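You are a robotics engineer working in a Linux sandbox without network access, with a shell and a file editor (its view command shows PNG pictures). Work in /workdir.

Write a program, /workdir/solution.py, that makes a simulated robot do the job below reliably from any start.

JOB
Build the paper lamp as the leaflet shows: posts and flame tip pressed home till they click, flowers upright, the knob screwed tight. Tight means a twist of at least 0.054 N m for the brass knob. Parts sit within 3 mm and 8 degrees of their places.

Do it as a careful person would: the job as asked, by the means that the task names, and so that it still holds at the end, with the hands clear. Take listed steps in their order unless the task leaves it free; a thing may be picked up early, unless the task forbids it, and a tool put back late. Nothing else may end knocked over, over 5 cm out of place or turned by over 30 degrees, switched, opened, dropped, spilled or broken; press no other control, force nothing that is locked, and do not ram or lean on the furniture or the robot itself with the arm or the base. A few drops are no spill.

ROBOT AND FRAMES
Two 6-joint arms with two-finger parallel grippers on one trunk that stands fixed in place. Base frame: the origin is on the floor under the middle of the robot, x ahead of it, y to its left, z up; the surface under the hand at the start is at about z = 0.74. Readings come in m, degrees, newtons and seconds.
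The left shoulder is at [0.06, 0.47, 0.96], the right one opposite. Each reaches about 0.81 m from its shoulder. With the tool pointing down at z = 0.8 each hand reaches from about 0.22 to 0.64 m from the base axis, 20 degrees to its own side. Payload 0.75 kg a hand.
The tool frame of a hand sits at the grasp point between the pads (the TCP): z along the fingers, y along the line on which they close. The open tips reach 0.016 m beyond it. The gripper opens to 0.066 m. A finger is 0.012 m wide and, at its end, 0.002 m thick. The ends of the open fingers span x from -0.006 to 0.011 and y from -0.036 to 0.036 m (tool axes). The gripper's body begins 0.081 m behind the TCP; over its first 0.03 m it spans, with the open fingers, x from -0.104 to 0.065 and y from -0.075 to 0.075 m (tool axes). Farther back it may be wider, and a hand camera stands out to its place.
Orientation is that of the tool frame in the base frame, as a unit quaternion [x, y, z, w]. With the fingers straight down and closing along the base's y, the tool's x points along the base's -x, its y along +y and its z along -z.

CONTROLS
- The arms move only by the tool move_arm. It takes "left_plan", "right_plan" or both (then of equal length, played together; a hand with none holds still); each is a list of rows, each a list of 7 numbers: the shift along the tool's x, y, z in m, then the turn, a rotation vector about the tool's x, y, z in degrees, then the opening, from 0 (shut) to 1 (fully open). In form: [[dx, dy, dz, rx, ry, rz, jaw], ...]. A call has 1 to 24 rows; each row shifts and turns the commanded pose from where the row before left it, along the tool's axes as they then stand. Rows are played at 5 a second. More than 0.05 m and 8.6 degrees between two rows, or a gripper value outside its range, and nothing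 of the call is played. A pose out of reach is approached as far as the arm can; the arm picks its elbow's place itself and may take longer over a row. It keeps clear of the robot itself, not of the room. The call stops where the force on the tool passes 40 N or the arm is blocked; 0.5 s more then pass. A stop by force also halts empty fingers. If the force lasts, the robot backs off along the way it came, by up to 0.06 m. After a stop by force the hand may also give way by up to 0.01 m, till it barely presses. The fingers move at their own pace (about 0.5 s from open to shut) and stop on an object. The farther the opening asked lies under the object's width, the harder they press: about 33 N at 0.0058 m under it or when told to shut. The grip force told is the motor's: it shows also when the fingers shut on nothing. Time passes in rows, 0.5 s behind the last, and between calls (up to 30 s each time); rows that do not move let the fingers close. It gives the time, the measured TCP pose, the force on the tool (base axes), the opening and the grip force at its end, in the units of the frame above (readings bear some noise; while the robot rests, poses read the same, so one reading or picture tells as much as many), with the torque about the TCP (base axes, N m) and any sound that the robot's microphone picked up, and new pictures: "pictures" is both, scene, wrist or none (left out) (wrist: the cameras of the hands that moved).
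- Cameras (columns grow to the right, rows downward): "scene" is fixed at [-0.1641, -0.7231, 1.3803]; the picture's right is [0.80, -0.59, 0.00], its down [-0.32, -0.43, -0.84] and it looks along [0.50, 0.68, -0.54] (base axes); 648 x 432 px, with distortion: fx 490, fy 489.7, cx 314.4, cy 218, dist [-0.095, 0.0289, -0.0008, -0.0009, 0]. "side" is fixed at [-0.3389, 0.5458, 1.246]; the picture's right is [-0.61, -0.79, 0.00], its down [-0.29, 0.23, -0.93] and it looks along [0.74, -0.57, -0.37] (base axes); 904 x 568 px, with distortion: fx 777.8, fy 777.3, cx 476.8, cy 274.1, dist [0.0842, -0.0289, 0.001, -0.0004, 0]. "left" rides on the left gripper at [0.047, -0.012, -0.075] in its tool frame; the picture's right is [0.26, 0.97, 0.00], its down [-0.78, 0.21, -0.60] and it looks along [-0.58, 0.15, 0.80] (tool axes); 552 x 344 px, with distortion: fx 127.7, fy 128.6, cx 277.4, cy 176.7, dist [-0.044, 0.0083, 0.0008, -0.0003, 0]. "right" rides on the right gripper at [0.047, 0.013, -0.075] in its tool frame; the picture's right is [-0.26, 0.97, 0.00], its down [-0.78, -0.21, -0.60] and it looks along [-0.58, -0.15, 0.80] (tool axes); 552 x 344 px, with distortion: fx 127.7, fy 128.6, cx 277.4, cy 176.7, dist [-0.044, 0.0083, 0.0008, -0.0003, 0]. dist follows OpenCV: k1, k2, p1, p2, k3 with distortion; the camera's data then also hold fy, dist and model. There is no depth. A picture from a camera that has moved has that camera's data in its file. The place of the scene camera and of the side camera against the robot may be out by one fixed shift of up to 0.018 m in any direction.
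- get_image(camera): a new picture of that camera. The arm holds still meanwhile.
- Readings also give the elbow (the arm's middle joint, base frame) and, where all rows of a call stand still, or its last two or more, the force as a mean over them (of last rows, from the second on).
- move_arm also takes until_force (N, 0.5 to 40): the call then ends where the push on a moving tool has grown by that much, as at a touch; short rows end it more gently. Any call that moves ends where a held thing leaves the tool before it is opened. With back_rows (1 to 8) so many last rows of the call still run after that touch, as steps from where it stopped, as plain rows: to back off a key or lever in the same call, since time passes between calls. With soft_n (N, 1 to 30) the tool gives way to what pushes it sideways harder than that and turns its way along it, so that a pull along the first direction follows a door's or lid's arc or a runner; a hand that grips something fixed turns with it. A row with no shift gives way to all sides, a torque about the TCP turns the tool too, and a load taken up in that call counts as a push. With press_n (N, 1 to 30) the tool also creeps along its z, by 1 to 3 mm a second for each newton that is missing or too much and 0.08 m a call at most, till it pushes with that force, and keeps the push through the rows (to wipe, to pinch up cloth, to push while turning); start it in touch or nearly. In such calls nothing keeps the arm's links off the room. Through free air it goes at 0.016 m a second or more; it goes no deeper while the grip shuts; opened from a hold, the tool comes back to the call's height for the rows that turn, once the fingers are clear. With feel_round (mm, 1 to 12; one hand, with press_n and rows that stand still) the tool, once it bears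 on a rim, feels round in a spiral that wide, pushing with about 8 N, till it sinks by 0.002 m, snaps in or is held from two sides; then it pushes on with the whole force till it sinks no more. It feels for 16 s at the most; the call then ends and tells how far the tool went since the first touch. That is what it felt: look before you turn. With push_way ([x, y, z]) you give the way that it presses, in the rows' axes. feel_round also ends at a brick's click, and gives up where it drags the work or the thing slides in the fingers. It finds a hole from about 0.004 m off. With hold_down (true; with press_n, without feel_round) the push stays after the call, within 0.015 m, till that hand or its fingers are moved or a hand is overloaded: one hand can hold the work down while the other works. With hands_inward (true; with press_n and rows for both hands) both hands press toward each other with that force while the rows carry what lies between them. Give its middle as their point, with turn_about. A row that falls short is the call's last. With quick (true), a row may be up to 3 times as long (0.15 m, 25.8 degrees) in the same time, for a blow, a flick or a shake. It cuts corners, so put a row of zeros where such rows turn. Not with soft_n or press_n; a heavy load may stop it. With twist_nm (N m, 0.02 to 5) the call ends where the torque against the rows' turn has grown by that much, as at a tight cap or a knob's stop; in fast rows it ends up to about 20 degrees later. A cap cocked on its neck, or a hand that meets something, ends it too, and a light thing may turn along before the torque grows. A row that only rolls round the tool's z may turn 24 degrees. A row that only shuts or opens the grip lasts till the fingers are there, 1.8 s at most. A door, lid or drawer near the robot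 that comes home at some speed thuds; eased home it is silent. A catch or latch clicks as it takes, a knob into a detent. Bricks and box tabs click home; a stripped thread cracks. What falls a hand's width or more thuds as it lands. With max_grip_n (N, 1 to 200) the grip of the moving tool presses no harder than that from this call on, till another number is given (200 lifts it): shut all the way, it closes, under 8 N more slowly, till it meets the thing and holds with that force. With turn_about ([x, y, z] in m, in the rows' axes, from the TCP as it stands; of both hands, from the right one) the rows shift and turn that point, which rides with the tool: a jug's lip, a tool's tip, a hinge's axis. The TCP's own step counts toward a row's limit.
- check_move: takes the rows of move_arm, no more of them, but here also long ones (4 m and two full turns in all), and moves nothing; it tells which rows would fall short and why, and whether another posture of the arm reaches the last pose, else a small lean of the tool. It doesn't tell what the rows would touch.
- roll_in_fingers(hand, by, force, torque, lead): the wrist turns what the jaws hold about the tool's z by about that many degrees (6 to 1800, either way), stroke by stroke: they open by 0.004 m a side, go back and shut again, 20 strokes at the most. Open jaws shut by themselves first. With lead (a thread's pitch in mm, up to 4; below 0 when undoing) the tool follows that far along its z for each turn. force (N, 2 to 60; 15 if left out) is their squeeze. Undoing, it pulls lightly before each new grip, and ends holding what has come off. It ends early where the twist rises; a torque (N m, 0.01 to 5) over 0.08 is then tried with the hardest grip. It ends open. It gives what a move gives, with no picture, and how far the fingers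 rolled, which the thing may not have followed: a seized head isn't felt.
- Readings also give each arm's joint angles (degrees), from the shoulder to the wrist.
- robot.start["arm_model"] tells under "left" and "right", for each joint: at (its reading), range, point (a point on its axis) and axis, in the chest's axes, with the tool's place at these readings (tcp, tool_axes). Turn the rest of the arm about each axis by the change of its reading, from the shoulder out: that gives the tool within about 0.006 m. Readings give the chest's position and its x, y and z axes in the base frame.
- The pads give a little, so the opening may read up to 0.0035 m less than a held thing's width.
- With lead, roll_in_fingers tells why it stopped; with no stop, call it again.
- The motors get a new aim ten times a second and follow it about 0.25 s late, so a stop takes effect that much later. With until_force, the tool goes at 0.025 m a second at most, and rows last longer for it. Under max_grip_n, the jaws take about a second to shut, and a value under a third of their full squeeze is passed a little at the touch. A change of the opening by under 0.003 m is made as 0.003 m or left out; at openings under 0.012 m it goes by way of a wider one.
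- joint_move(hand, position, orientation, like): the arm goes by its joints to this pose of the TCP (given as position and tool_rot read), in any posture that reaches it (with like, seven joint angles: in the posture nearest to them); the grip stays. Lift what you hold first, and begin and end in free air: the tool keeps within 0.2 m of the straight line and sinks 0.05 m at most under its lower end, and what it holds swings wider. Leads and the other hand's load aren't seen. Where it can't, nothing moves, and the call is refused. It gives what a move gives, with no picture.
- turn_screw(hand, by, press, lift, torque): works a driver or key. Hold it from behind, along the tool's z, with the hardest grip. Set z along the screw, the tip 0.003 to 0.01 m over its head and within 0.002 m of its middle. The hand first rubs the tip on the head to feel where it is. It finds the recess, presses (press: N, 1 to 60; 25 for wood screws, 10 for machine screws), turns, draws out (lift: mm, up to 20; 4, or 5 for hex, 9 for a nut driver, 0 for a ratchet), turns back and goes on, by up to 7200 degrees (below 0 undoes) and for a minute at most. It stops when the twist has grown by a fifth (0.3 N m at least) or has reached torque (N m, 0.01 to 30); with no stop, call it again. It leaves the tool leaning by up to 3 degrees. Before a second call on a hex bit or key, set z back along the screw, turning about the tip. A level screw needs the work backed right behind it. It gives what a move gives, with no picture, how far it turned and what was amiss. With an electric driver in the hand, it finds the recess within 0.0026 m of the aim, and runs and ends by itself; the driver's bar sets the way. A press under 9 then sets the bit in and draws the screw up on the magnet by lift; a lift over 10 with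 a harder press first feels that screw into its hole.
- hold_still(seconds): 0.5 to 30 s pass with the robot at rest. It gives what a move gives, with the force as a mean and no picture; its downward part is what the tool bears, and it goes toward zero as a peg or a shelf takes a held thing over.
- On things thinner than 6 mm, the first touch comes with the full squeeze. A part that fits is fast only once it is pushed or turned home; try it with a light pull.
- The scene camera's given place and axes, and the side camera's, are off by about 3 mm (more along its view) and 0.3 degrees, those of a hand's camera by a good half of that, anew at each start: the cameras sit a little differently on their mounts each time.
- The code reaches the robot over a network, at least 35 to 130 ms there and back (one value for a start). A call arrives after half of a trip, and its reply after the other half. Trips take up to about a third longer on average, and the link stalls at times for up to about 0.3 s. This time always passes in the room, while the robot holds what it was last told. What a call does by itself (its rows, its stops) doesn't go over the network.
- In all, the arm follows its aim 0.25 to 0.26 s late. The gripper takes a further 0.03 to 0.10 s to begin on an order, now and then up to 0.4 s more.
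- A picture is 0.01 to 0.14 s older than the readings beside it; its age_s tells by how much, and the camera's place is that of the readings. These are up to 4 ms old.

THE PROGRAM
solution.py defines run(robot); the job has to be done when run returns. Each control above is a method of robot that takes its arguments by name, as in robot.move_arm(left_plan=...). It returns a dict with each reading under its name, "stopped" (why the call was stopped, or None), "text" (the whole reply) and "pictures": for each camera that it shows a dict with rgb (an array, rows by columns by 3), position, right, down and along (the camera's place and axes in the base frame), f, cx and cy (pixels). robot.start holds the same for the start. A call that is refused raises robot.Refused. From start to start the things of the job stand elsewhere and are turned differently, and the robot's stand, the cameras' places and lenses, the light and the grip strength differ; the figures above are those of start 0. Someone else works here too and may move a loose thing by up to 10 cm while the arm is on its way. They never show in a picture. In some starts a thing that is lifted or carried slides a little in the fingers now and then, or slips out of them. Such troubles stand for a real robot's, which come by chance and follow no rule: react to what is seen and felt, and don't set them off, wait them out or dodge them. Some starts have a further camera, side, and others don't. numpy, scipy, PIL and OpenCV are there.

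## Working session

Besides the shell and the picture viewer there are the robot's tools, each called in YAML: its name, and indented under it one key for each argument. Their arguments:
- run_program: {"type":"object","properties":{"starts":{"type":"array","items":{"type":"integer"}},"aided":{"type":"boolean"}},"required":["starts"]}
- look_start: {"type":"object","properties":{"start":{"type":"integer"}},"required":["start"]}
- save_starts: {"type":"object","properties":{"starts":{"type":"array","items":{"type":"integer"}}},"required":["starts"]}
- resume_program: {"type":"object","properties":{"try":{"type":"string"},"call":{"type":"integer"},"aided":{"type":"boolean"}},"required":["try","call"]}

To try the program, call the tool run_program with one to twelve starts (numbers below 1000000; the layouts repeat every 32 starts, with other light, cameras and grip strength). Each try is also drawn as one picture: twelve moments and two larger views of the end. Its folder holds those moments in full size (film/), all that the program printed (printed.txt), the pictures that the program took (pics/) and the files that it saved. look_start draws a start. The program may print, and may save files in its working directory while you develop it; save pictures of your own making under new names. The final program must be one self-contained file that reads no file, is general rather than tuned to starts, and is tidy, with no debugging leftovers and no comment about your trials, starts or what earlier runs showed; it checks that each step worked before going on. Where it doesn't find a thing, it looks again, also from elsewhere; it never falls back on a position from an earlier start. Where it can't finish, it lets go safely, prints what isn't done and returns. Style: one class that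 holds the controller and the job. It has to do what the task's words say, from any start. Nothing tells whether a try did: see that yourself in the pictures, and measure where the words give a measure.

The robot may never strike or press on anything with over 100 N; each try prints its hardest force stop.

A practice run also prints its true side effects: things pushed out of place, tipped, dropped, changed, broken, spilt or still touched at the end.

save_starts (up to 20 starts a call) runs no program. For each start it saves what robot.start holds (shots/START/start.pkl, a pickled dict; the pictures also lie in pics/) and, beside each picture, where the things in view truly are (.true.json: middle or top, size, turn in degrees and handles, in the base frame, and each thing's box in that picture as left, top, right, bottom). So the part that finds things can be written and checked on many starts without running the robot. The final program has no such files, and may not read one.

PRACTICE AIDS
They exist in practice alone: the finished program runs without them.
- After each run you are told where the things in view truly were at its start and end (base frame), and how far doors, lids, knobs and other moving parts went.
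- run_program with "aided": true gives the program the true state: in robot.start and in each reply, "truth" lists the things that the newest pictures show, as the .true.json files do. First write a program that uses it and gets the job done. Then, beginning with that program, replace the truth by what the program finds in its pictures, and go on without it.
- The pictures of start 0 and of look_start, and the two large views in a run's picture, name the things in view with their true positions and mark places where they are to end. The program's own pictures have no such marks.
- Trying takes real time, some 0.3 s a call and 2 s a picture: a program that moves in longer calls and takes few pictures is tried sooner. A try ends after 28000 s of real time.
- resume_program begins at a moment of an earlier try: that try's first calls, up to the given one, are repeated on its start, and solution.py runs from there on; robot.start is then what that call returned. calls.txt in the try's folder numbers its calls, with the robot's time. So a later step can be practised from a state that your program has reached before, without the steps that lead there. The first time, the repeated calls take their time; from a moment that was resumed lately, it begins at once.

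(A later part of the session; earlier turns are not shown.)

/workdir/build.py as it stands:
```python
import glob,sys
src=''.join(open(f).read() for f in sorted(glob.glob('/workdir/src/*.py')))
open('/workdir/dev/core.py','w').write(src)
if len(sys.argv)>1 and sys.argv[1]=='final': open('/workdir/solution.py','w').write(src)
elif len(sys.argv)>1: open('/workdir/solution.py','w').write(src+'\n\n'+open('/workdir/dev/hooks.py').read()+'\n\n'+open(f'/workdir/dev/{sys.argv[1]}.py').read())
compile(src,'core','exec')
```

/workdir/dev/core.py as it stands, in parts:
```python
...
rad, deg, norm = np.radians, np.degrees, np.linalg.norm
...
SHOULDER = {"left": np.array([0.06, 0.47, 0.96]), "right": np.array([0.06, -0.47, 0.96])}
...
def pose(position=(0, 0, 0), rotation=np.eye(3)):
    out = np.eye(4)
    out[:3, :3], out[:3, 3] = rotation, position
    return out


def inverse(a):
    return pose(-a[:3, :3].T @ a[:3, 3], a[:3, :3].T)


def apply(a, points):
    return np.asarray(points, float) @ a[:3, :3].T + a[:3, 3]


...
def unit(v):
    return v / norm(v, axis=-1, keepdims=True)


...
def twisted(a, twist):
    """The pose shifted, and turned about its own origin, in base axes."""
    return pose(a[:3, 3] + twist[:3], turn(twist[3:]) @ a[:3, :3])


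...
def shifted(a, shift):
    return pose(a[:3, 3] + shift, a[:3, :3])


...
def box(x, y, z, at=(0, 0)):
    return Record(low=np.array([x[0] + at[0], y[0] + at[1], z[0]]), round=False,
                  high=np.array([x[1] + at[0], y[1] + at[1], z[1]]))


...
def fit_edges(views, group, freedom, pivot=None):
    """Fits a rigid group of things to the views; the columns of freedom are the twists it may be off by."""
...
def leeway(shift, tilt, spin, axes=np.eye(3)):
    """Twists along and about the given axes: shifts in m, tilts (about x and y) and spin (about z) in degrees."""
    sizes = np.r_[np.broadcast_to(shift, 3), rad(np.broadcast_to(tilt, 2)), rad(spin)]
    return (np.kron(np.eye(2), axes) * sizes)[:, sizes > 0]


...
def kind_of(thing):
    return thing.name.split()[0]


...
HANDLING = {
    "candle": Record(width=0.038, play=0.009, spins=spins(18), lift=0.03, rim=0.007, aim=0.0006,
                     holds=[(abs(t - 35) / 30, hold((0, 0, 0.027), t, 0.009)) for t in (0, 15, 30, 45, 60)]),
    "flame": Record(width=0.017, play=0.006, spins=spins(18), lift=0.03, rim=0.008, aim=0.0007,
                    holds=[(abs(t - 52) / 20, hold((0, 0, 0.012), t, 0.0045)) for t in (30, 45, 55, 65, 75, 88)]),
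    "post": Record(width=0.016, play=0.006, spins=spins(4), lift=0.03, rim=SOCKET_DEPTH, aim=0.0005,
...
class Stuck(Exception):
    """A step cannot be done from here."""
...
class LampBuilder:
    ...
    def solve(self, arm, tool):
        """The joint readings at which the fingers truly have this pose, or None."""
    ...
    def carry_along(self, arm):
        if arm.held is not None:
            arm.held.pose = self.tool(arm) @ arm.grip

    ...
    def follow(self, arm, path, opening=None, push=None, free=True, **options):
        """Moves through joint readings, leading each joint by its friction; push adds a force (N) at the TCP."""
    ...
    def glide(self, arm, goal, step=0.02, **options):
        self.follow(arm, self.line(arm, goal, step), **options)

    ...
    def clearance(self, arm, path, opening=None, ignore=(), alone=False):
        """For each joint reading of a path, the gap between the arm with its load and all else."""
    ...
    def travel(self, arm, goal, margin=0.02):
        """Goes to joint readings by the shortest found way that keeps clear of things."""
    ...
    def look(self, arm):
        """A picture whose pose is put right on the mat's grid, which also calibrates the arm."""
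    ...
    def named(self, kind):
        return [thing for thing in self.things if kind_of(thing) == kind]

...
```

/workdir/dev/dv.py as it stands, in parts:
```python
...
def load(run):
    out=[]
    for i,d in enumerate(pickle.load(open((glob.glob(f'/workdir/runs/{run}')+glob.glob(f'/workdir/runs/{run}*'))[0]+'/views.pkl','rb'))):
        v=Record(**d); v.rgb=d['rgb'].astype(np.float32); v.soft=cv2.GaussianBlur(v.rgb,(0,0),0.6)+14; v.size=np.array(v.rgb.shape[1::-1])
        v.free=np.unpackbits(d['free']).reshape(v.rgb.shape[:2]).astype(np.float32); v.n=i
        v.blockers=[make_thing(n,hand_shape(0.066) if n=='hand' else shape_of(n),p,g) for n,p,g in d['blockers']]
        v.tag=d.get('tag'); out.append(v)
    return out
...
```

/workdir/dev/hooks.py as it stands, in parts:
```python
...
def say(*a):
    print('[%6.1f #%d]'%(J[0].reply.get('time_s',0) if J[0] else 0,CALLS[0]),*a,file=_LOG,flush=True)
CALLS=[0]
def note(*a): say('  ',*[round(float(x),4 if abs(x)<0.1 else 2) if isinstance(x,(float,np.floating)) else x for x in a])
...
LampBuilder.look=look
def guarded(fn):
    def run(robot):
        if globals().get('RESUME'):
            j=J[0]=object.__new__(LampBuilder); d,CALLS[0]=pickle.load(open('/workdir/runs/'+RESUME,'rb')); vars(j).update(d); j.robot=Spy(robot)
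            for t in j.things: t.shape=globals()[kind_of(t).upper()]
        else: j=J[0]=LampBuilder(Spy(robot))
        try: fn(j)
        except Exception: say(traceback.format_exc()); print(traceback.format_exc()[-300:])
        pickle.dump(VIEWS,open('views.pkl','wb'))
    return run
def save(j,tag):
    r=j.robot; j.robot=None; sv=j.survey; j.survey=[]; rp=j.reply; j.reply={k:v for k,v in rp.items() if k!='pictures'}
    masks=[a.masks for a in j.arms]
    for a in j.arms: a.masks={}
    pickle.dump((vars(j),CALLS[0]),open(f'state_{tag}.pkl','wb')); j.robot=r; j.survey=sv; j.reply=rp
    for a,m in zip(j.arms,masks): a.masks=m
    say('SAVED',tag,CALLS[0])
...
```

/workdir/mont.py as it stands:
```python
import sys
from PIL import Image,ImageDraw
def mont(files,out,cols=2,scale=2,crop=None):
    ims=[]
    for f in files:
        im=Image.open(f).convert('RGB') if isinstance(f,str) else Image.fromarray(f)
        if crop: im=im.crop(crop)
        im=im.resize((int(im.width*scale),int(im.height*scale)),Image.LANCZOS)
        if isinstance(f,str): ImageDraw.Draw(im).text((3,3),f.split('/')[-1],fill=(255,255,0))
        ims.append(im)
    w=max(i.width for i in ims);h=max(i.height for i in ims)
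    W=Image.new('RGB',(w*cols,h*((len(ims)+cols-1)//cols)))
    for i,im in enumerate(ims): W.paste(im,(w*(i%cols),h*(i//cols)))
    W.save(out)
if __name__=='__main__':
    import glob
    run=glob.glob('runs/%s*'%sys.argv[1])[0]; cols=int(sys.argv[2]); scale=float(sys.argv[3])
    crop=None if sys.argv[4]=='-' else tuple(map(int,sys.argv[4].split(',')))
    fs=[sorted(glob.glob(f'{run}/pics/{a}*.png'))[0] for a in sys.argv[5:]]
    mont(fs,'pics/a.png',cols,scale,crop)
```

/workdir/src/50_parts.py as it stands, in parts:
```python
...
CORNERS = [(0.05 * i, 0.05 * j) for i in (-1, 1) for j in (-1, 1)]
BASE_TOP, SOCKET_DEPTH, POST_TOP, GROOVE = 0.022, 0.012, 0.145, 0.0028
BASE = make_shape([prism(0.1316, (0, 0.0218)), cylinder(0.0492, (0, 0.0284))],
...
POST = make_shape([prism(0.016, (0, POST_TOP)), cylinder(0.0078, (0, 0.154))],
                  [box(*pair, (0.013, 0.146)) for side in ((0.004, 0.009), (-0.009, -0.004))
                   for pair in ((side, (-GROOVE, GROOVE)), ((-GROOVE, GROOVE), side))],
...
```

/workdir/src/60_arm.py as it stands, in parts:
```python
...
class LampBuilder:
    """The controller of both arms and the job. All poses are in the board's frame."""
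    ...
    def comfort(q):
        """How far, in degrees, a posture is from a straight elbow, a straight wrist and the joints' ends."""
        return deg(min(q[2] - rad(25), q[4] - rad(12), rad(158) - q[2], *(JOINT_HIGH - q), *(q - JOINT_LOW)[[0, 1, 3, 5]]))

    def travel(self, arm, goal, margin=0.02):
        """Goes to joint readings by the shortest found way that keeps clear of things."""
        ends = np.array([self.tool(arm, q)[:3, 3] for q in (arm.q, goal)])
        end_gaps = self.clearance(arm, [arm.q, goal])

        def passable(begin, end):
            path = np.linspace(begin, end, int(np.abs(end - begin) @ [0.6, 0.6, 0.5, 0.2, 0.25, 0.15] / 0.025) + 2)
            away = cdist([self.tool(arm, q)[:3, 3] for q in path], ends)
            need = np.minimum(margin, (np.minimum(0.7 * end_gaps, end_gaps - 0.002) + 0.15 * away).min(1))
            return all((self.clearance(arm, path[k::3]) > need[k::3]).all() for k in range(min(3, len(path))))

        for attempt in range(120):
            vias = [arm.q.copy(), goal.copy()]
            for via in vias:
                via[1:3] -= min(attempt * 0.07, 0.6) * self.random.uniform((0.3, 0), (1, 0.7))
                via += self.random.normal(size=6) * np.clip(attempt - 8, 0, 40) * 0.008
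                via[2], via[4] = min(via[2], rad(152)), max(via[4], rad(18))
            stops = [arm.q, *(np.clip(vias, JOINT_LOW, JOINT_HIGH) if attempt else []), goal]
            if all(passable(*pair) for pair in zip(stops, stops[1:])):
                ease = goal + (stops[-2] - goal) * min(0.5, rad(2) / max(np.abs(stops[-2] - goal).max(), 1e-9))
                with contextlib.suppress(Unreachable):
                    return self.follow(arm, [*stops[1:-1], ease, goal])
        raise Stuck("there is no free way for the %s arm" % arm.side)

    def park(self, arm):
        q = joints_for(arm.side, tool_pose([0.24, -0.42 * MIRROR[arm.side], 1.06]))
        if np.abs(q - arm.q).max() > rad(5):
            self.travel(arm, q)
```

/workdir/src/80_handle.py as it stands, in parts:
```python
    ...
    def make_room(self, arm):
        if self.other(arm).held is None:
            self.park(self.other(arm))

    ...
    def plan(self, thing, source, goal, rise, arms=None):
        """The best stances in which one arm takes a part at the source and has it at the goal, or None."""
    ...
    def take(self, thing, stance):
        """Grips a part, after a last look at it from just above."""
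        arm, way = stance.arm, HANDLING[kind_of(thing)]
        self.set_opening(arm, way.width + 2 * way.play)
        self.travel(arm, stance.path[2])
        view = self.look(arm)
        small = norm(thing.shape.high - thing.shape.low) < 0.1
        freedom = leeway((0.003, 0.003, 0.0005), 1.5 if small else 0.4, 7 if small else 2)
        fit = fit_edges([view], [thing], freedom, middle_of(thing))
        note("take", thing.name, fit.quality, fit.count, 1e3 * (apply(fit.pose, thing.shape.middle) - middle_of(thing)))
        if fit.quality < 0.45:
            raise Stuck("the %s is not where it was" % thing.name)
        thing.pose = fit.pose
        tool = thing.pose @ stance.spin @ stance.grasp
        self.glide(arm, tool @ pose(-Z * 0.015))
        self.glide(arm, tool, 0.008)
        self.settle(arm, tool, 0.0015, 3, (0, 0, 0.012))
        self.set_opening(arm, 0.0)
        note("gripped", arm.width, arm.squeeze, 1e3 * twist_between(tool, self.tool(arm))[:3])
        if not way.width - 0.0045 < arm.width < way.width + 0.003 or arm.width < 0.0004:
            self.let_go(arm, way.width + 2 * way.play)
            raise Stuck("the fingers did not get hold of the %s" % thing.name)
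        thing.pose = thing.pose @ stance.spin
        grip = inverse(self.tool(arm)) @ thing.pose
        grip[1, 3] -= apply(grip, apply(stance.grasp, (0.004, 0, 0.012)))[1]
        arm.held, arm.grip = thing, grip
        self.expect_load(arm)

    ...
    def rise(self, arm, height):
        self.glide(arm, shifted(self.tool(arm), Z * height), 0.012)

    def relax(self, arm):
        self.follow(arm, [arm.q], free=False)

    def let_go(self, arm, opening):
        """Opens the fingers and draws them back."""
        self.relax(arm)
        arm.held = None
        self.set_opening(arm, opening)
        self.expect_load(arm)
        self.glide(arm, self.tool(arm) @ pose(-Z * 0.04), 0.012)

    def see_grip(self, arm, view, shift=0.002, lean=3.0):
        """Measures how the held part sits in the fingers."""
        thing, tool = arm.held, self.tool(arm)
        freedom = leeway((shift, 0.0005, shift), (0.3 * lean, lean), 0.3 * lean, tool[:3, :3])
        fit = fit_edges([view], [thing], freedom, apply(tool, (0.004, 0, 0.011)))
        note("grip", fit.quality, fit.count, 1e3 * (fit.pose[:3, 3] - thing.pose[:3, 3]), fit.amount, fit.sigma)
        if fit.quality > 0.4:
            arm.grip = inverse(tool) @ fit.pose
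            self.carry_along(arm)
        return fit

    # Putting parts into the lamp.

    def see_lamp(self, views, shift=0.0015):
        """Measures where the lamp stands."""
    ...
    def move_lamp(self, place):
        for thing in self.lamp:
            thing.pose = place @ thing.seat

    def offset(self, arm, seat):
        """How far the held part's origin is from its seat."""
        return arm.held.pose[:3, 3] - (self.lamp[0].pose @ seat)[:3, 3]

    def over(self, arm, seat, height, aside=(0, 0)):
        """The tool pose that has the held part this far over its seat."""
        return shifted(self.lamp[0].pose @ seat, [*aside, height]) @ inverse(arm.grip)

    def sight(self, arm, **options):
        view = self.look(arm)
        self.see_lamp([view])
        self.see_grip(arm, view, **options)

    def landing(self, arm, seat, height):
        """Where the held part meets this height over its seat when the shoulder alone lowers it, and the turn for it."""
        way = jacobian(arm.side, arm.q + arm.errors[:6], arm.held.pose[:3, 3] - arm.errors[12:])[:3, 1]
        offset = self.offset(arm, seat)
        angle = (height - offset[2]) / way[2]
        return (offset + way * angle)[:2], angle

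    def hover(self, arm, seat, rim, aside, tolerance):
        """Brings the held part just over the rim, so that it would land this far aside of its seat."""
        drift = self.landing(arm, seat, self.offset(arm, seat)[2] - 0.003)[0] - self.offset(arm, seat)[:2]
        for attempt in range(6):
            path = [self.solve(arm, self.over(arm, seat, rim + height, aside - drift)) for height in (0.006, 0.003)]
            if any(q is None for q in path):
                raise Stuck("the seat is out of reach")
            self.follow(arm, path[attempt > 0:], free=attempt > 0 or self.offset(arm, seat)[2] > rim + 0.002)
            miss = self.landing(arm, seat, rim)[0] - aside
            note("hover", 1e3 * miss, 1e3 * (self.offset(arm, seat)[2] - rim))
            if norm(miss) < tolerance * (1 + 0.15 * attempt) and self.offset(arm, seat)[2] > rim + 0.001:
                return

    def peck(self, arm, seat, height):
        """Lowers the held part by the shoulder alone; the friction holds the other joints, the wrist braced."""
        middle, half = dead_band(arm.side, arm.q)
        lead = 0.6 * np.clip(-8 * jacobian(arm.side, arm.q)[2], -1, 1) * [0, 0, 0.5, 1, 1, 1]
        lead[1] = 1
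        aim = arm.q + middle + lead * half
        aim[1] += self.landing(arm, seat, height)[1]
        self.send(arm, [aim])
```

```bash
cd /workdir && python3 - <<'E'
import re
p='src/50_parts.py'; s=open(p).read()
s=s.replace("0.022, 0.012, 0.145, 0.0028","0.022, 0.012, 0.145, 0.0024")
s=s.replace("[box(*pair, (0.013, 0.146)) for side in ((0.004, 0.009), (-0.009, -0.004))","[box(*pair, (0.0123, 0.146)) for side in ((0.0046, 0.009), (-0.009, -0.0046))")
open(p,'w').write(s)
p='src/80_handle.py'; s=open(p).read()
a=s.index("    def see_grip("); b=s.index("    # Putting parts into the lamp.")
s=s[:a]+'''    def see_grip(self, arm, view):
        """Measures how the held part sits in the fingers: as it was taken, unless it has clearly slid."""
        thing, tool = arm.held, self.tool(arm)
        thing.pose, pads = tool @ arm.taken, apply(tool, (0.004, 0, 0.011))
        near = fit_edges([view], [thing], leeway((0.0004, 0.0003, 0.0004), (0.4, 0.6), 0.4, tool[:3, :3]), pads)
        wide = near if near.quality > 0.75 else fit_edges(
            [view], [thing], leeway((0.003, 0.0005, 0.003), (1, 4), 1, tool[:3, :3]), pads)
        slid = wide.quality > max(0.5, near.quality + 0.22)
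        fit = wide if slid else near
        note("grip", near.quality, wide.quality, "SLID" * slid, 1e3 * (inverse(thing.pose) @ fit.pose)[:3, 3])
        arm.taken = inverse(tool) @ fit.pose if slid else arm.taken
        arm.grip = inverse(tool) @ fit.pose if fit.quality > 0.35 else arm.taken
        self.carry_along(arm)
        return fit

'''+s[b:]
s=s.replace("        arm.held, arm.grip = thing, grip\n","        arm.held, arm.grip, arm.taken = thing, grip, grip\n")
s=s.replace('''    def over(self, arm, seat, height, aside=(0, 0)):
        """The tool pose that has the held part this far over its seat."""
        return shifted(self.lamp[0].pose @ seat, [*aside, height]) @ inverse(arm.grip)

    def sight(self, arm, **options):
        view = self.look(arm)
        self.see_lamp([view])
        self.see_grip(arm, view, **options)
''','''    def over(self, arm, seat, height, aside=(0, 0), lean=(0, 0, 0)):
        """The tool pose that has the held part this far over its seat, leaning by a rotation vector."""
        return twisted(self.lamp[0].pose @ seat, np.r_[aside, height, lean]) @ inverse(arm.grip)

    def sight(self, arm):
        view = self.look(arm)
        self.see_lamp([view])
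        self.see_grip(arm, view)
''')
a=s.index("    def hover("); b=s.index("    def peck(")
s=s[:a]+'''    def hover(self, arm, seat, rim, aside, lean, tolerance):
        """Brings the held part just over the rim, so that it would land this far aside of its seat."""
        drift = self.landing(arm, seat, self.offset(arm, seat)[2] - 0.003)[0] - self.offset(arm, seat)[:2]
        for attempt in range(8):
            path = [self.solve(arm, self.over(arm, seat, rim + height, aside - drift, lean)) for height in (0.008, 0.003)]
            if any(q is None for q in path):
                raise Stuck("the seat is out of reach")
            self.follow(arm, path)
            miss = self.landing(arm, seat, rim)[0] - aside
            note("hover", 1e3 * miss, 1e3 * (self.offset(arm, seat)[2] - rim))
            if norm(miss) < tolerance * (1 + 0.1 * attempt) and self.offset(arm, seat)[2] > rim + 0.001:
                return

'''+s[b:]
open(p,'w').write(s)
E
cat > dev/e6.py <<'E'
RESUME='016_start14/state_flame.pkl'
def loose(j,name): return [t for t in j.named(name) if not any(t is u for u in j.lamp)]
def F(j,arm): return j.reply[arm.side+'_contact_force']
def post(j,corner):
    seat=pose([*(0.05*np.array(corner)),0.01]); way=HANDLING['post']
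    th=loose(j,'post')[0]
    p=j.plan(th,th.pose,j.lamp[0].pose@seat,way.rim+0.02)
    if p is None: say('NO PLAN',corner); return
    arm=p.arm
    say('plan',corner,arm.side,round(p.cost,2),deg(p.place.path[1]),round(deg(np.arccos(-p.take.grasp[2,2]))))
    j.make_room(arm); j.take(th,p.take); j.rise(arm,way.lift); j.see_grip(arm,j.look(arm))
    seat=seat@p.place.spin
    j.travel(arm,j.solve(arm,j.over(arm,seat,way.rim+0.012))); j.sight(arm)
    out=(j.lamp[0].pose@seat)[:3,3]-SHOULDER[arm.side]-arm.errors[12:]
    d=max((j.lamp[0].pose[:3,:3]@unit(np.array([a,b,0])) for a in(1,-1) for b in(1,-1)),key=lambda d:d@out)
    lean=np.cross(Z,d)*rad(6)
    for k in range(5):
        j.hover(arm,seat,way.rim+0.0012,-d[:2]*0.0017,lean,0.0007); j.sight(arm); say('hovering',j.offset(arm,seat)*1e3,F(j,arm))
        j.peck(arm,seat,way.rim-0.002); say('PECK',j.offset(arm,seat)*1e3,F(j,arm))
        for m in range(3):
            j.glide(arm,j.over(arm,seat,way.rim-0.004,d[:2]*0.001,lean),0.002,push=(d*0.7-Z)*m,free=False); say('SLIDE',j.offset(arm,seat)*1e3,F(j,arm))
            if j.offset(arm,seat)[2]<way.rim-0.0025: break
        j.sight(arm); say('seen',j.offset(arm,seat)*1e3)
        if j.offset(arm,seat)[2]<way.rim-0.0025: break
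        j.relax(arm); j.rise(arm,0.008)
    else: raise Stuck('no')
    j.glide(arm,j.over(arm,seat,0.001),0.003,push=-Z*1.0); say('down',j.offset(arm,seat)*1e3,F(j,arm))
    for f in (4,7,10,13,16,19):
        j.follow(arm,[arm.q],push=-Z*f); say('press',f,j.offset(arm,seat)*1e3,F(j,arm))
        if 'heard' in j.reply['text']: break
    j.relax(arm); j.sight(arm); say('end',j.offset(arm,seat)*1e3)
    j.let_go(arm,way.width+2*way.play); th.seat=seat; j.lamp.append(th); j.move_lamp(j.lamp[0].pose)
@guarded
def run(j):
    for k,c in enumerate([(-1,-1),(1,1),(1,-1),(-1,1)]):
        post(j,c); save(j,'post%d'%k)
E
python3 build.py e6; sed -n '135,142p' runs/016_start14/calls.txt | cut -c1-100; head -3 runs/016_start14/calls.txt | cut -c1-100
```

```text
135 154.5 s get_image
136 155.4 s move_arm
137 156.4 s move_arm
138 157.8 s move_arm
139 157.8 s get_image
140 158.2 s check_move
141 163.0 s move_arm
142 163.9 s move_arm
1 2.9 s move_arm
2 4.5 s move_arm
3 4.6 s get_image
```

resume_program:
  try: "016_start14"
  call: 139

```text
start 14: the program ran to its end; ended at 293 s after 120 calls; force stops 0; side effects: none; picture: runs/017_start14/film.png
truly, at the start (base frame, m): battery candle middle [0.31, 0.079, 0.773], turned 41.0 degrees; paper pane middle [0.435, 0.135, 0.815], turned 0.0 degrees; paper pane middle [0.435, 0.183, 0.815], turned 0.0 degrees; paper pane middle [0.435, 0.231, 0.815], turned 0.0 degrees; paper pane middle [0.435, 0.279, 0.815], turned 0.0 degrees; lattice lid middle [0.429, -0.436, 0.758], turned 9.0 degrees; flame tip middle [0.339, 0.252, 0.757], turned -89.0 degrees; grooved post middle [0.295, -0.189, 0.766], turned -149.0 degrees; grooved post middle [0.343, -0.189, 0.766], turned -149.0 degrees; grooved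 post middle [0.391, -0.189, 0.766], turned -149.0 degrees; grooved post middle [0.439, -0.189, 0.766], turned -149.0 degrees; brass knob middle [0.317, 0.0, 0.759], turned 122.0 degrees; wind-up radio crank middle [0.44, 0.553, 0.839], turned to -0.0 degrees (shut 0.0, open 360.0); lamp base middle [0.42, 0.0, 0.762], turned -90.0 degrees; fifty yen coin middle [0.555, 0.348, 0.745], turned -31.0 degrees; fifty yen coin middle [0.561, 0.312, 0.745], turned 141.0 degrees
truly, at the end (base frame, m): battery candle middle [0.421, 0.0, 0.795], turned 83.0 degrees; paper pane middle [0.435, 0.135, 0.815], turned 0.0 degrees; paper pane middle [0.435, 0.183, 0.815], turned 0.0 degrees; paper pane middle [0.435, 0.231, 0.815], turned 0.0 degrees; paper pane middle [0.435, 0.279, 0.815], turned 0.0 degrees; lattice lid middle [0.429, -0.436, 0.758], turned 9.0 degrees; flame tip middle [0.421, 0.0, 0.829], turned -154.0 degrees; grooved post middle [0.371, -0.049, 0.834], turned 2.0 degrees; grooved post middle [0.471, 0.051, 0.835], turned 90.0 degrees; grooved post middle [0.471, -0.049, 0.834], turned 89.0 degrees; grooved post middle [0.439, -0.189, 0.766], turned -156.0 degrees; brass knob middle [0.317, 0.0, 0.759], turned 122.0 degrees; lamp base middle [0.421, 0.001, 0.762], turned -90.0 degrees; grey craft board middle [0.385, 0.0, 0.758], turned -90.0 degrees; shop receipt middle [0.6, 0.015, 0.741], its own corners [[0.538, 0.041, 0.74], [0.542, -0.019, 0.74], [0.662, -0.011, 0.74], [0.658, 0.049, 0.741]], 100% lying open; lamp leaflet middle [0.623, -0.247, 0.873], turned -90.0 degrees
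truly, parts that move: wind-up radio crank turns from 0 (shut) to 360 (open) degrees: -0 at the start, -0 to -0 on the way, -0 at the end; calculator plus button slides from 0 (shut) to 2 (open) mm: -0 at the start, -0 to -0 on the way, -0 at the end; washers drawer slides from 0 (shut) to 95 (open) mm: 0 at the start, 0 to 0 on the way, 0 at the end; spares drawer slides from 0 (shut) to 95 (open) mm: 0 at the start, 0 to 0 on the way, 0 at the end; cells drawer slides from 0 (shut) to 95 (open) mm: -0 at the start, -0 to -0 on the way, -0 at the end; calculator clear button slides from 0 (shut) to 2 (open) mm: -0 at the start, -0 to -0 on the way, -0 at the end; calculator zero button slides from 0 (shut) to 2 (open) mm: -0 at the start, -0 to -0 on the way, -0 at the end; calculator equals button slides from 0 (shut) to 2 (open) mm: -0 at the start, -0 to -0 on the way, -0 at the end
 ~~~~~~^^^^^^^^^^^
  File "solution.py", line 1207, in take
    self.travel(arm, stance.path[2])
    ~~~~~~~~~~~^^^^^^^^^^^^^^^^^^^^^
  File "solution.py", line 1017, in travel
    raise Stuck("there is no free way for the %s arm" % arm.side)
<run_path>.Stuck: there is no free way for the right arm
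```

```bash
cd /workdir && grep -v " look \|lamp " runs/017_start14/log.txt | cut -c9-130 | head -100
```

```text
#139] plan (-1, -1) right 0.68 [ 70.91  37.34  97.42 -73.88  54.61 125.74] 55
#145]    take post 0 0.94 550 [ 0.48 -0.49 -0.42]
#148]    gripped 0.0151 24.9 [ 1.64  0.69 -0.17]
#150]    grip 0.7 0.91  [-0.68  0.16 -0.02]
#155]    grip 0.84 0.84  [-0.23 -0.23  0.10]
#156]    hover [-0.73 -5.07] 0.69
#157]    hover [-1.28 -3.24] 0.5
#158]    hover [-1.59 -1.29] 0.99
#159]    hover [-0.50 -1.15] 0.26
#160]    hover [ 0.03 -0.80] 0.069
#161]    hover [-1.22 -0.57] 0.25
#162]    hover [-0.68 -2.05] 0.16
#163]    hover [-0.91 -1.93] 0.17
#164]    grip 0.87 0.87  [-0.43 -0.43  0.02]
#164] hovering [-1.49 -3.04 13.32] [-2.3, -2.8, 4.4]
#165] PECK [-2.05 -3.22 12.83] [-2.9, -4.5, 7.6]
#166] SLIDE [ 0.62 -0.09  7.03] [-2.8, -6.5, 3.4]
#167]    grip 0.87 0.87  [-0.41 -0.60  0.00]
#167] seen [ 1.26  0.17  6.84]
#169] down [ 0.47 -0.22  1.32] [3.7, 8.9, -4.9]
#170] press 4 [ 0.21 -0.34  0.08] [1.3, 2.7, 0.8]
#171] press 7 [ 0.52  0.51 -0.22] [1.7, 4.9, 6.9]
#172] press 10 [ 0.62  1.33 -0.65] [0.6, 3.7, 10.9]
#173]    !! move_arm None ['heard: snap']
#173] press 13 [-0.36  1.16 -1.68] [-0.1, 0.7, 15.4]
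#175]    grip 0.86 0.86  [-0.11 -1.21  0.02]
#175] end [-0.09  0.04 -1.28]
#178] SAVED post0 178
#178] plan (1, 1) right 1.26 [ 41.81  54.15  56.98  47.92  46.76 -73.43] 45
#184]    take post 1 0.95 560 [ 0.50 -0.29 -0.10]
#187]    gripped 0.0151 24.9 [ 0.93  0.32 -0.05]
#189]    grip 0.77 0.77  [-0.36  0.24  0.13]
#194]    grip 0.78 0.78  [-0.32 -0.10  0.12]
#195]    hover [-0.18  0.27] 0.16
#196]    hover [ 0.61  0.50] -0.45
#197]    hover [-0.11  0.03] 0.34
#198]    hover [-1.16  0.23] -0.0404
#199]    hover [-1.58 -1.22] 0.0541
#200]    hover [-0.64 -1.18] 0.17
#201]    hover [-1.52  0.17] 1.99
#202]    hover [-1.94  1.02] 2.85
#203]    grip 0.75 0.75  [-0.89  0.00 -0.18]
#203] hovering [-2.36  0.04 15.76] [-0.3, -0.7, 3.5]
#204] PECK [-2.53 -0.99 13.08] [-13.4, -12.0, 3.4]
#205] SLIDE [  0.43   1.89  12.06] [-2.7, -1.1, 3.2]
#206] SLIDE [  0.85   2.05  10.01] [15.9, 14.1, -4.8]
#207] SLIDE [ 0.98  1.33  7.21] [0.4, 0.8, -4.0]
#208]    grip 0.73 0.84  [-0.35  0.35 -0.22]
#208] seen [ 0.58  1.95  7.17]
#210] down [-0.26  0.62  2.72] [15.2, 13.5, -4.9]
#211] press 4 [-0.81 -0.63 -0.11] [10.2, 9.3, -0.5]
#212] press 7 [-0.82 -0.69 -0.32] [6.0, 6.4, 4.9]
#213] press 10 [-0.76 -0.62 -0.22] [7.8, 7.2, 8.1]
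#214] press 13 [-0.96 -0.80 -0.33] [8.8, 8.6, 9.8]
#215] press 16 [-1.59 -1.86 -0.86] [8.2, 8.3, 12.7]
#216] press 19 [-2.02 -3.32 -1.08] [8.5, 9.3, 15.9]
#218]    grip 0.75 0.75  [ 0.11 -1.59  0.10]
#218] end [-0.33 -2.48  0.43]
#221] SAVED post1 221
#221] plan (1, -1) right 0.98 [ 33.16  42.21  80.70  58.14  46.00 -93.76] 45
#227]    take post 2 0.95 564 [ 0.49 -0.23 -0.02]
#230]    gripped 0.0151 25.2 [ 1.79 -0.21 -0.14]
#232]    grip 0.74 0.88  [-0.40  0.27  0.09]
#237]    grip 0.75 0.87  [-0.12 -0.00  0.08]
#238]    hover [-2.53 -0.85] 0.78
#239]    hover [-1.23 -0.96] 0.47
#240]    hover [-1.58 -0.60] 0.48
#241]    hover [-0.10  0.10] 2.97
#242]    grip 0.75 0.75  [-0.20  0.10  0.10]
#242] hovering [-0.35 -0.67 16.23] [-0.4, -0.5, 3.0]
#243] PECK [-0.24 -1.50 12.68] [-1.9, -2.3, 4.8]
#244] SLIDE [ 0.29 -0.38  7.94] [1.6, 0.0, 4.4]
#245]    grip 0.76 0.76  [-0.18 -0.02  0.06]
#245] seen [ 0.63  0.19  7.84]
#247] down [ 0.05  0.06  0.67] [12.1, 8.1, -6.8]
#248] press 4 [ 0.06  0.07  0.36] [0.7, 2.0, 2.1]
#249] press 7 [ 0.45  0.25  0.27] [7.1, 3.9, 5.7]
#250] press 10 [ 0.73  0.08  0.27] [1.9, 0.9, 8.7]
#251] press 13 [ 0.76  0.32  0.18] [-4.8, -1.3, 11.4]
#252] press 16 [ 0.77  0.16  0.08] [-3.7, -1.9, 15.3]
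#253]    !! move_arm None ['heard: snap']
#253] press 19 [ 1.04  0.04 -0.83] [1.7, -0.1, 17.4]
#255]    grip 0.7 0.87  [-0.17  0.46  0.02]
#255] end [ 0.34  0.32 -0.76]
#258] SAVED post2 258
#258] plan (-1, 1) right 0.75 [ 74.44  52.84  65.44 -62.56  63.53 108.73] 55
#259] Traceback (most recent call last):
solution.py", line 1390, in run
 fn(j)
 ~~^^^
solution.py", line 1439, in run
(j,c); save(j,'post%d'%k)
^^^^^
solution.py", line 1414, in post
ke_room(arm); j.take(th,p.take); j.rise(arm,way.lift); j.see_grip(arm,j.look(arm))
              ~~~~~~^^^^^^^^^^^
solution.py", line 1207, in take
.travel(arm, stance.path[2])
~~~~~~~^^^^^^^^^^^^^^^^^^^^^
solution.py", line 1017, in travel
```

```bash
cd /workdir/dev && cat > st.py <<'E'
from dv import *
import core
core.note=lambda *a:None
def state(path):
    j=object.__new__(LampBuilder); d,_=pickle.load(open('/workdir/runs/'+path,'rb')); vars(j).update(d)
    for t in j.things: t.shape=getattr(core,kind_of(t).upper())
    return j
E
cat > t42.py <<'E'
from st import *
j=state('017_start14/state_post2.pkl'); arm=j.right
th=j.named('post')[3]
p=j.plan(th,th.pose,j.lamp[0].pose@pose([-.05,.05,.01]),0.032)
print(deg(arm.q),deg(p.take.path[2]),j.clearance(arm,[arm.q,p.take.path[2]]),j.tool(arm)[:3,3],j.tool(arm,p.take.path[2])[:3,3])
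path=np.linspace(arm.q,p.take.path[2],12); print(j.clearance(arm,path)*1e3)
for t in j.things:
    o=[x for x in j.things if x is not t]
    print(t.name,(j.clearance(arm,path,ignore=o)*1e3).min().round(1),end='; ')
E
python3 t42.py
```

```text
[ 30.60  35.76  87.05  58.38  46.74 -94.89] [  20.07   30.35  106.73   53.43   43.77   71.70] [ 0.02  0.02] [ 0.05 -0.08  0.87] [ 0.02 -0.21  0.81]
[15.80 21.56 19.11  3.51 -5.83 -7.96 -5.50  1.80 -0.90  8.19 20.61 19.57]
base -8.0; pane 0 -8.0; post 0 -8.0; pane 1 -8.0; post 1 -8.0; pane 2 -8.0; post 2 -8.0; pane 3 -8.0; post 3 -8.0; lid -8.0; candle -8.0; flame -8.0; knob -8.0; 
```

```bash
cd /workdir && python3 - <<'E'
p='src/60_arm.py'; s=open(p).read()
a=s.index("        for attempt in range(120):\n            vias"); b=s.index("    def park(")
s=s[:a]+'''        def routes():
            """Ways through postures that are tried out from both ends, mostly backward and upward."""
            if passable(arm.q, goal):
                yield [arm.q, goal]
            trees = [[[arm.q]], [[goal]]]
            for attempt in range(400):
                mine, theirs = trees[attempt % 2], trees[1 - attempt % 2]
                route = mine[self.random.integers(len(mine)) if self.random.random() < attempt / 60 else 0]
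                back, up = self.random.uniform(0.2, 1, 2) * [0.06, 0.15] * min(1.3, 0.4 + attempt / 15)
                via = self.solve(arm, shifted(self.tool(arm, route[-1]) @ pose(-Z * back), Z * up))
                if via is None or self.comfort(via) < 3 or (attempt > 10 and self.random.random() < 0.5):
                    via = route[-1] + (theirs[0][0] - route[-1]) * self.random.uniform(0, attempt / 400, 6)
                    via += self.random.normal(size=6) * min(attempt, 40) * 0.005 - np.array([0, 3, 1.5, 0, 0, 0]) * up
                if self.comfort(via) > 3 and passable(route[-1], via):
                    mine.append([*route, via])
                    for rest in sorted(theirs, key=lambda each: norm(each[-1] - via))[:3]:
                        if passable(via, rest[-1]):
                            yield (mine[-1] + rest[::-1])[::1 - 2 * (attempt % 2)]

        for stops in itertools.islice(routes(), 12):
            ease = goal + (stops[-2] - goal) * min(0.5, rad(2) / max(np.abs(stops[-2] - goal).max(), 1e-9))
            with contextlib.suppress(Unreachable):
                return self.follow(arm, [*stops[1:-1], ease, goal])
        raise Stuck("there is no free way for the %s arm" % arm.side)

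'''+s[b:]
open(p,'w').write(s)
p='src/50_parts.py'; s=open(p).read()
s=s.replace("0.022, 0.012, 0.145, 0.0024","0.022, 0.013, 0.145, 0.0024")
open(p,'w').write(s)
p='dev/hooks.py'; s=open(p).read()
s=s.replace("def guarded(fn):",'''MOVES=[]; _send=LampBuilder.send; _follow=LampBuilder.follow; _CUR=[None]
def send(s,arm,aims,opening=None,**o):
    r=dict(side=arm.side,aim0=arm.aim.copy(),aims=np.array(aims),q0=arm.q.copy(),held=arm.held and arm.held.name,follow=_CUR[0]); _CUR[0]=None
    try: _send(s,arm,aims,opening,**o)
    finally: MOVES.append(dict(r,q=arm.q.copy(),call=CALLS[0],force=s.reply[arm.side+'_contact_force'],stopped=s.reply.get('stopped')))
def follow(s,arm,path,opening=None,push=None,free=True,**o):
    _CUR[0]=dict(path=np.array(path),push=push,free=free); _follow(s,arm,path,opening,push,free,**o)
LampBuilder.send=send; LampBuilder.follow=follow
def loose(j,name): return [t for t in j.named(name) if not any(t is u for u in j.lamp)]
def F(j,arm): return j.reply[arm.side+'_contact_force']
def guarded(fn):''').replace("        pickle.dump(VIEWS,open('views.pkl','wb'))","        pickle.dump(VIEWS,open('views.pkl','wb')); pickle.dump(MOVES,open('moves.pkl','wb'))").replace("print(traceback.format_exc()[-300:])","print(traceback.format_exc()[-100:])")
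open(p,'w').write(s)
E
python3 build.py; cd dev; cat > t42.py <<'E'
from st import *
j=state('017_start14/state_post2.pkl'); arm=j.right
th=j.named('post')[3]
p=j.plan(th,th.pose,j.lamp[0].pose@pose([-.05,.05,.01]),0.032)
j.follow=lambda arm,path:print(deg(np.array(path)))
for k in range(3):
    t=time.time(); j.travel(arm,p.take.path[2]); print(time.time()-t)
E
python3 t42.py; grep -n "SAVED" ../runs/017_start14/log.txt; tail -3 ../runs/017_start14/calls.txt
```

```text
[[ 29.86  28.49  84.43  51.33  53.09 -84.74]
 [ 18.46   1.69 105.55  52.30  54.02  52.82]
 [ 19.96  28.35 106.64  53.35  44.48  70.38]
 [ 20.07  30.35 106.73  53.43  43.77  71.70]]
0.94358229637146
[[ 26.71  25.21  88.11  51.70  55.08 -87.42]
 [ 24.99   4.86  93.34  43.53  38.47  59.67]
 [ 20.46  28.35 105.68  52.66  43.35  70.76]
 [ 20.07  30.35 106.73  53.43  43.77  71.70]]
0.6915268898010254
[[ 29.45  29.26  86.06  52.84  51.89 -87.43]
 [ 27.81  22.68  81.23  46.95  60.54 -78.12]
 [ 14.16   8.75  96.66  37.22  70.26  94.02]
 [ 16.97  16.24 104.26  42.28  56.88  85.58]
 [ 19.63  28.35 106.38  51.85  45.63  73.67]
 [ 20.07  30.35 106.73  53.43  43.77  71.70]]
0.7015490531921387
38:[ 200.7 #178] SAVED post0 178
79:[ 249.5 #221] SAVED post1 221
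115:[ 292.2 #258] SAVED post2 258
257 290.8 s move_arm
258 292.2 s move_arm
259 293.1 s move_arm
```

```bash
cd /workdir && cat > dev/e7.py <<'E'
RESUME='017_start14/state_post2.pkl'
@guarded
def run(j):
    corner=(-1,1)
    seat=pose([*(0.05*np.array(corner)),0.009]); way=HANDLING['post']
    th=loose(j,'post')[0]
    p=j.plan(th,th.pose,j.lamp[0].pose@seat,way.rim+0.02); arm=p.arm
    j.make_room(arm); j.take(th,p.take); j.rise(arm,way.lift); j.see_grip(arm,j.look(arm))
    seat=seat@p.place.spin
    j.travel(arm,j.solve(arm,j.over(arm,seat,way.rim+0.025))); j.sight(arm); save(j,'held')
    H=way.rim+0.012
    def q(h,a=(0,0)): return j.solve(arm,j.over(arm,seat,H+h,a))
    def rep(tag): say(tag,j.offset(arm,seat)*1e3-[0,0,H*1e3])
    for k in range(6): j.follow(arm,[q(0.005),q(0)]); rep('two rows')
    for k in range(6): j.follow(arm,[q(0.005)]*3+[q(0.003),q(0.0015),q(0)]); rep('slow rows')
    for k in range(6): j.follow(arm,[q(0.005)]); rep('   up'); j.follow(arm,[q(0)]); rep('down')
    for k in range(12):
        a=j.random.normal(size=3)*0.003; j.follow(arm,[q(a[2],a[:2])]); say('random',j.offset(arm,seat)*1e3-[0,0,H*1e3]-a*1e3)
E
python3 build.py e7
```

```text
(no output)
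```

resume_program:
  try: "017_start14"
  call: 258

```text
start 14: the program ran to its end; ended at 352 s after 58 calls; force stops 0; side effects: an post4 is still touched; picture: runs/018_start14/film.png
truly, at the start (base frame, m): battery candle middle [0.31, 0.079, 0.773], turned 41.0 degrees; paper pane middle [0.435, 0.135, 0.815], turned 0.0 degrees; paper pane middle [0.435, 0.183, 0.815], turned 0.0 degrees; paper pane middle [0.435, 0.231, 0.815], turned 0.0 degrees; paper pane middle [0.435, 0.279, 0.815], turned 0.0 degrees; lattice lid middle [0.429, -0.436, 0.758], turned 9.0 degrees; flame tip middle [0.339, 0.252, 0.757], turned -89.0 degrees; grooved post middle [0.295, -0.189, 0.766], turned -149.0 degrees; grooved post middle [0.343, -0.189, 0.766], turned -149.0 degrees; grooved post middle [0.391, -0.189, 0.766], turned -149.0 degrees; grooved post middle [0.439, -0.189, 0.766], turned -149.0 degrees; brass knob middle [0.317, 0.0, 0.759], turned 122.0 degrees; wind-up radio crank middle [0.44, 0.553, 0.839], turned to -0.0 degrees (shut 0.0, open 360.0); lamp base middle [0.42, 0.0, 0.762], turned -90.0 degrees; fifty yen coin middle [0.555, 0.348, 0.745], turned -31.0 degrees; fifty yen coin middle [0.561, 0.312, 0.745], turned 141.0 degrees
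truly, at the end (base frame, m): battery candle middle [0.421, 0.0, 0.795], turned 83.0 degrees; paper pane middle [0.435, 0.135, 0.815], turned 0.0 degrees; paper pane middle [0.435, 0.183, 0.815], turned 0.0 degrees; paper pane middle [0.435, 0.231, 0.815], turned 0.0 degrees; paper pane middle [0.435, 0.279, 0.815], turned 0.0 degrees; lattice lid middle [0.429, -0.436, 0.758], turned 9.0 degrees; flame tip middle [0.421, 0.0, 0.829], turned -154.0 degrees; grooved post middle [0.371, -0.049, 0.834], turned 2.0 degrees; grooved post middle [0.471, 0.051, 0.835], turned 90.0 degrees; grooved post middle [0.471, -0.049, 0.834], turned 89.0 degrees; grooved post middle [0.374, 0.055, 0.853], turned 0.0 degrees; brass knob middle [0.317, 0.0, 0.759], turned 122.0 degrees; grey craft board middle [0.385, 0.0, 0.758], turned -90.0 degrees; lamp base middle [0.421, 0.001, 0.762], turned -90.0 degrees; calculator plus button middle [0.541, 0.109, 0.756], slid to -0.0 (shut 0.0, open 0.002); calculator equals button middle [0.541, 0.136, 0.756], slid to -0.0 (shut 0.0, open 0.002)
truly, parts that move: wind-up radio crank turns from 0 (shut) to 360 (open) degrees: -0 at the start, -0 to -0 on the way, -0 at the end; calculator plus button slides from 0 (shut) to 2 (open) mm: -0 at the start, -0 to -0 on the way, -0 at the end; calculator equals button slides from 0 (shut) to 2 (open) mm: -0 at the start, -0 to -0 on the way, -0 at the end; washers drawer slides from 0 (shut) to 95 (open) mm: 0 at the start, 0 to 0 on the way, 0 at the end; spares drawer slides from 0 (shut) to 95 (open) mm: 0 at the start, 0 to 0 on the way, 0 at the end; cells drawer slides from 0 (shut) to 95 (open) mm: -0 at the start, -0 to -0 on the way, -0 at the end; calculator minus button slides from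 0 (shut) to 2 (open) mm: -0 at the start, -0 to -0 on the way, -0 at the end; cash box left dial turns from 0 (shut) to 324 (open) degrees: 0 at the start, 0 to 0 on the way, 0 at the end
```

```bash
cd /workdir && grep -v " look \|lamp " runs/018_start14/log.txt | cut -c9-130 | head -100
```

```text
#264]    take post 3 0.93 549 [ 0.46 -0.46 -0.10]
#267]    gripped 0.0151 24.8 [ 0.97  0.73 -0.06]
#269]    grip 0.79 0.79  [-0.13  0.08  0.13]
#274]    grip 0.82 0.82  [ 0.30 -0.35  0.24]
#274] SAVED held 274
#275] two rows [ 0.54 -1.13 -0.57]
#276] two rows [ 0.22 -0.56 -4.01]
#277] two rows [-0.46 -1.21 -2.10]
#278] two rows [-0.66 -1.67 -4.34]
#279] two rows [-0.24 -0.96 -1.70]
#280] two rows [-0.91 -0.92 -1.61]
#282] slow rows [ 0.41  0.73  1.76]
#284] slow rows [ 0.12 -0.12  0.64]
#286] slow rows [-0.09 -0.41  0.84]
#288] slow rows [-0.33  0.82  2.14]
#290] slow rows [ 0.40 -1.09 -1.77]
#292] slow rows [ 0.69  0.35  0.05]
#293]    up [-0.63  0.27  6.05]
#294] down [ 0.80  1.25  0.36]
#295]    up [-0.16  0.17  6.07]
#296] down [ 0.62  0.49 -0.55]
#297]    up [-0.34 -1.89  3.05]
#298] down [-0.12 -0.62 -2.79]
#299]    up [-0.04  0.60  4.56]
#300] down [-0.68 -1.37 -3.31]
#301]    up [ 0.64  0.54  6.10]
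#302] down [-0.00  0.30  0.82]
#303]    up [ 0.68  0.54  8.83]
#304] down [ 0.64  0.86  3.68]
#305] random [ 0.02 -0.54  0.80]
#306] random [ 0.04 -0.45 -0.02]
#307] random [ 0.13 -1.22  1.14]
#308] random [-1.25  0.44  0.25]
#309] random [ 0.88 -0.72  0.84]
#310] random [-2.28  0.19  0.35]
#311] random [ 0.75 -0.30 -0.07]
#312] random [ 0.36  0.16  0.35]
#313] random [ 0.41  0.10  1.11]
#314] random [-0.41  0.71  0.94]
#315] random [-0.53  0.46 -0.43]
#316] random [ 1.83  0.44  1.23]
```

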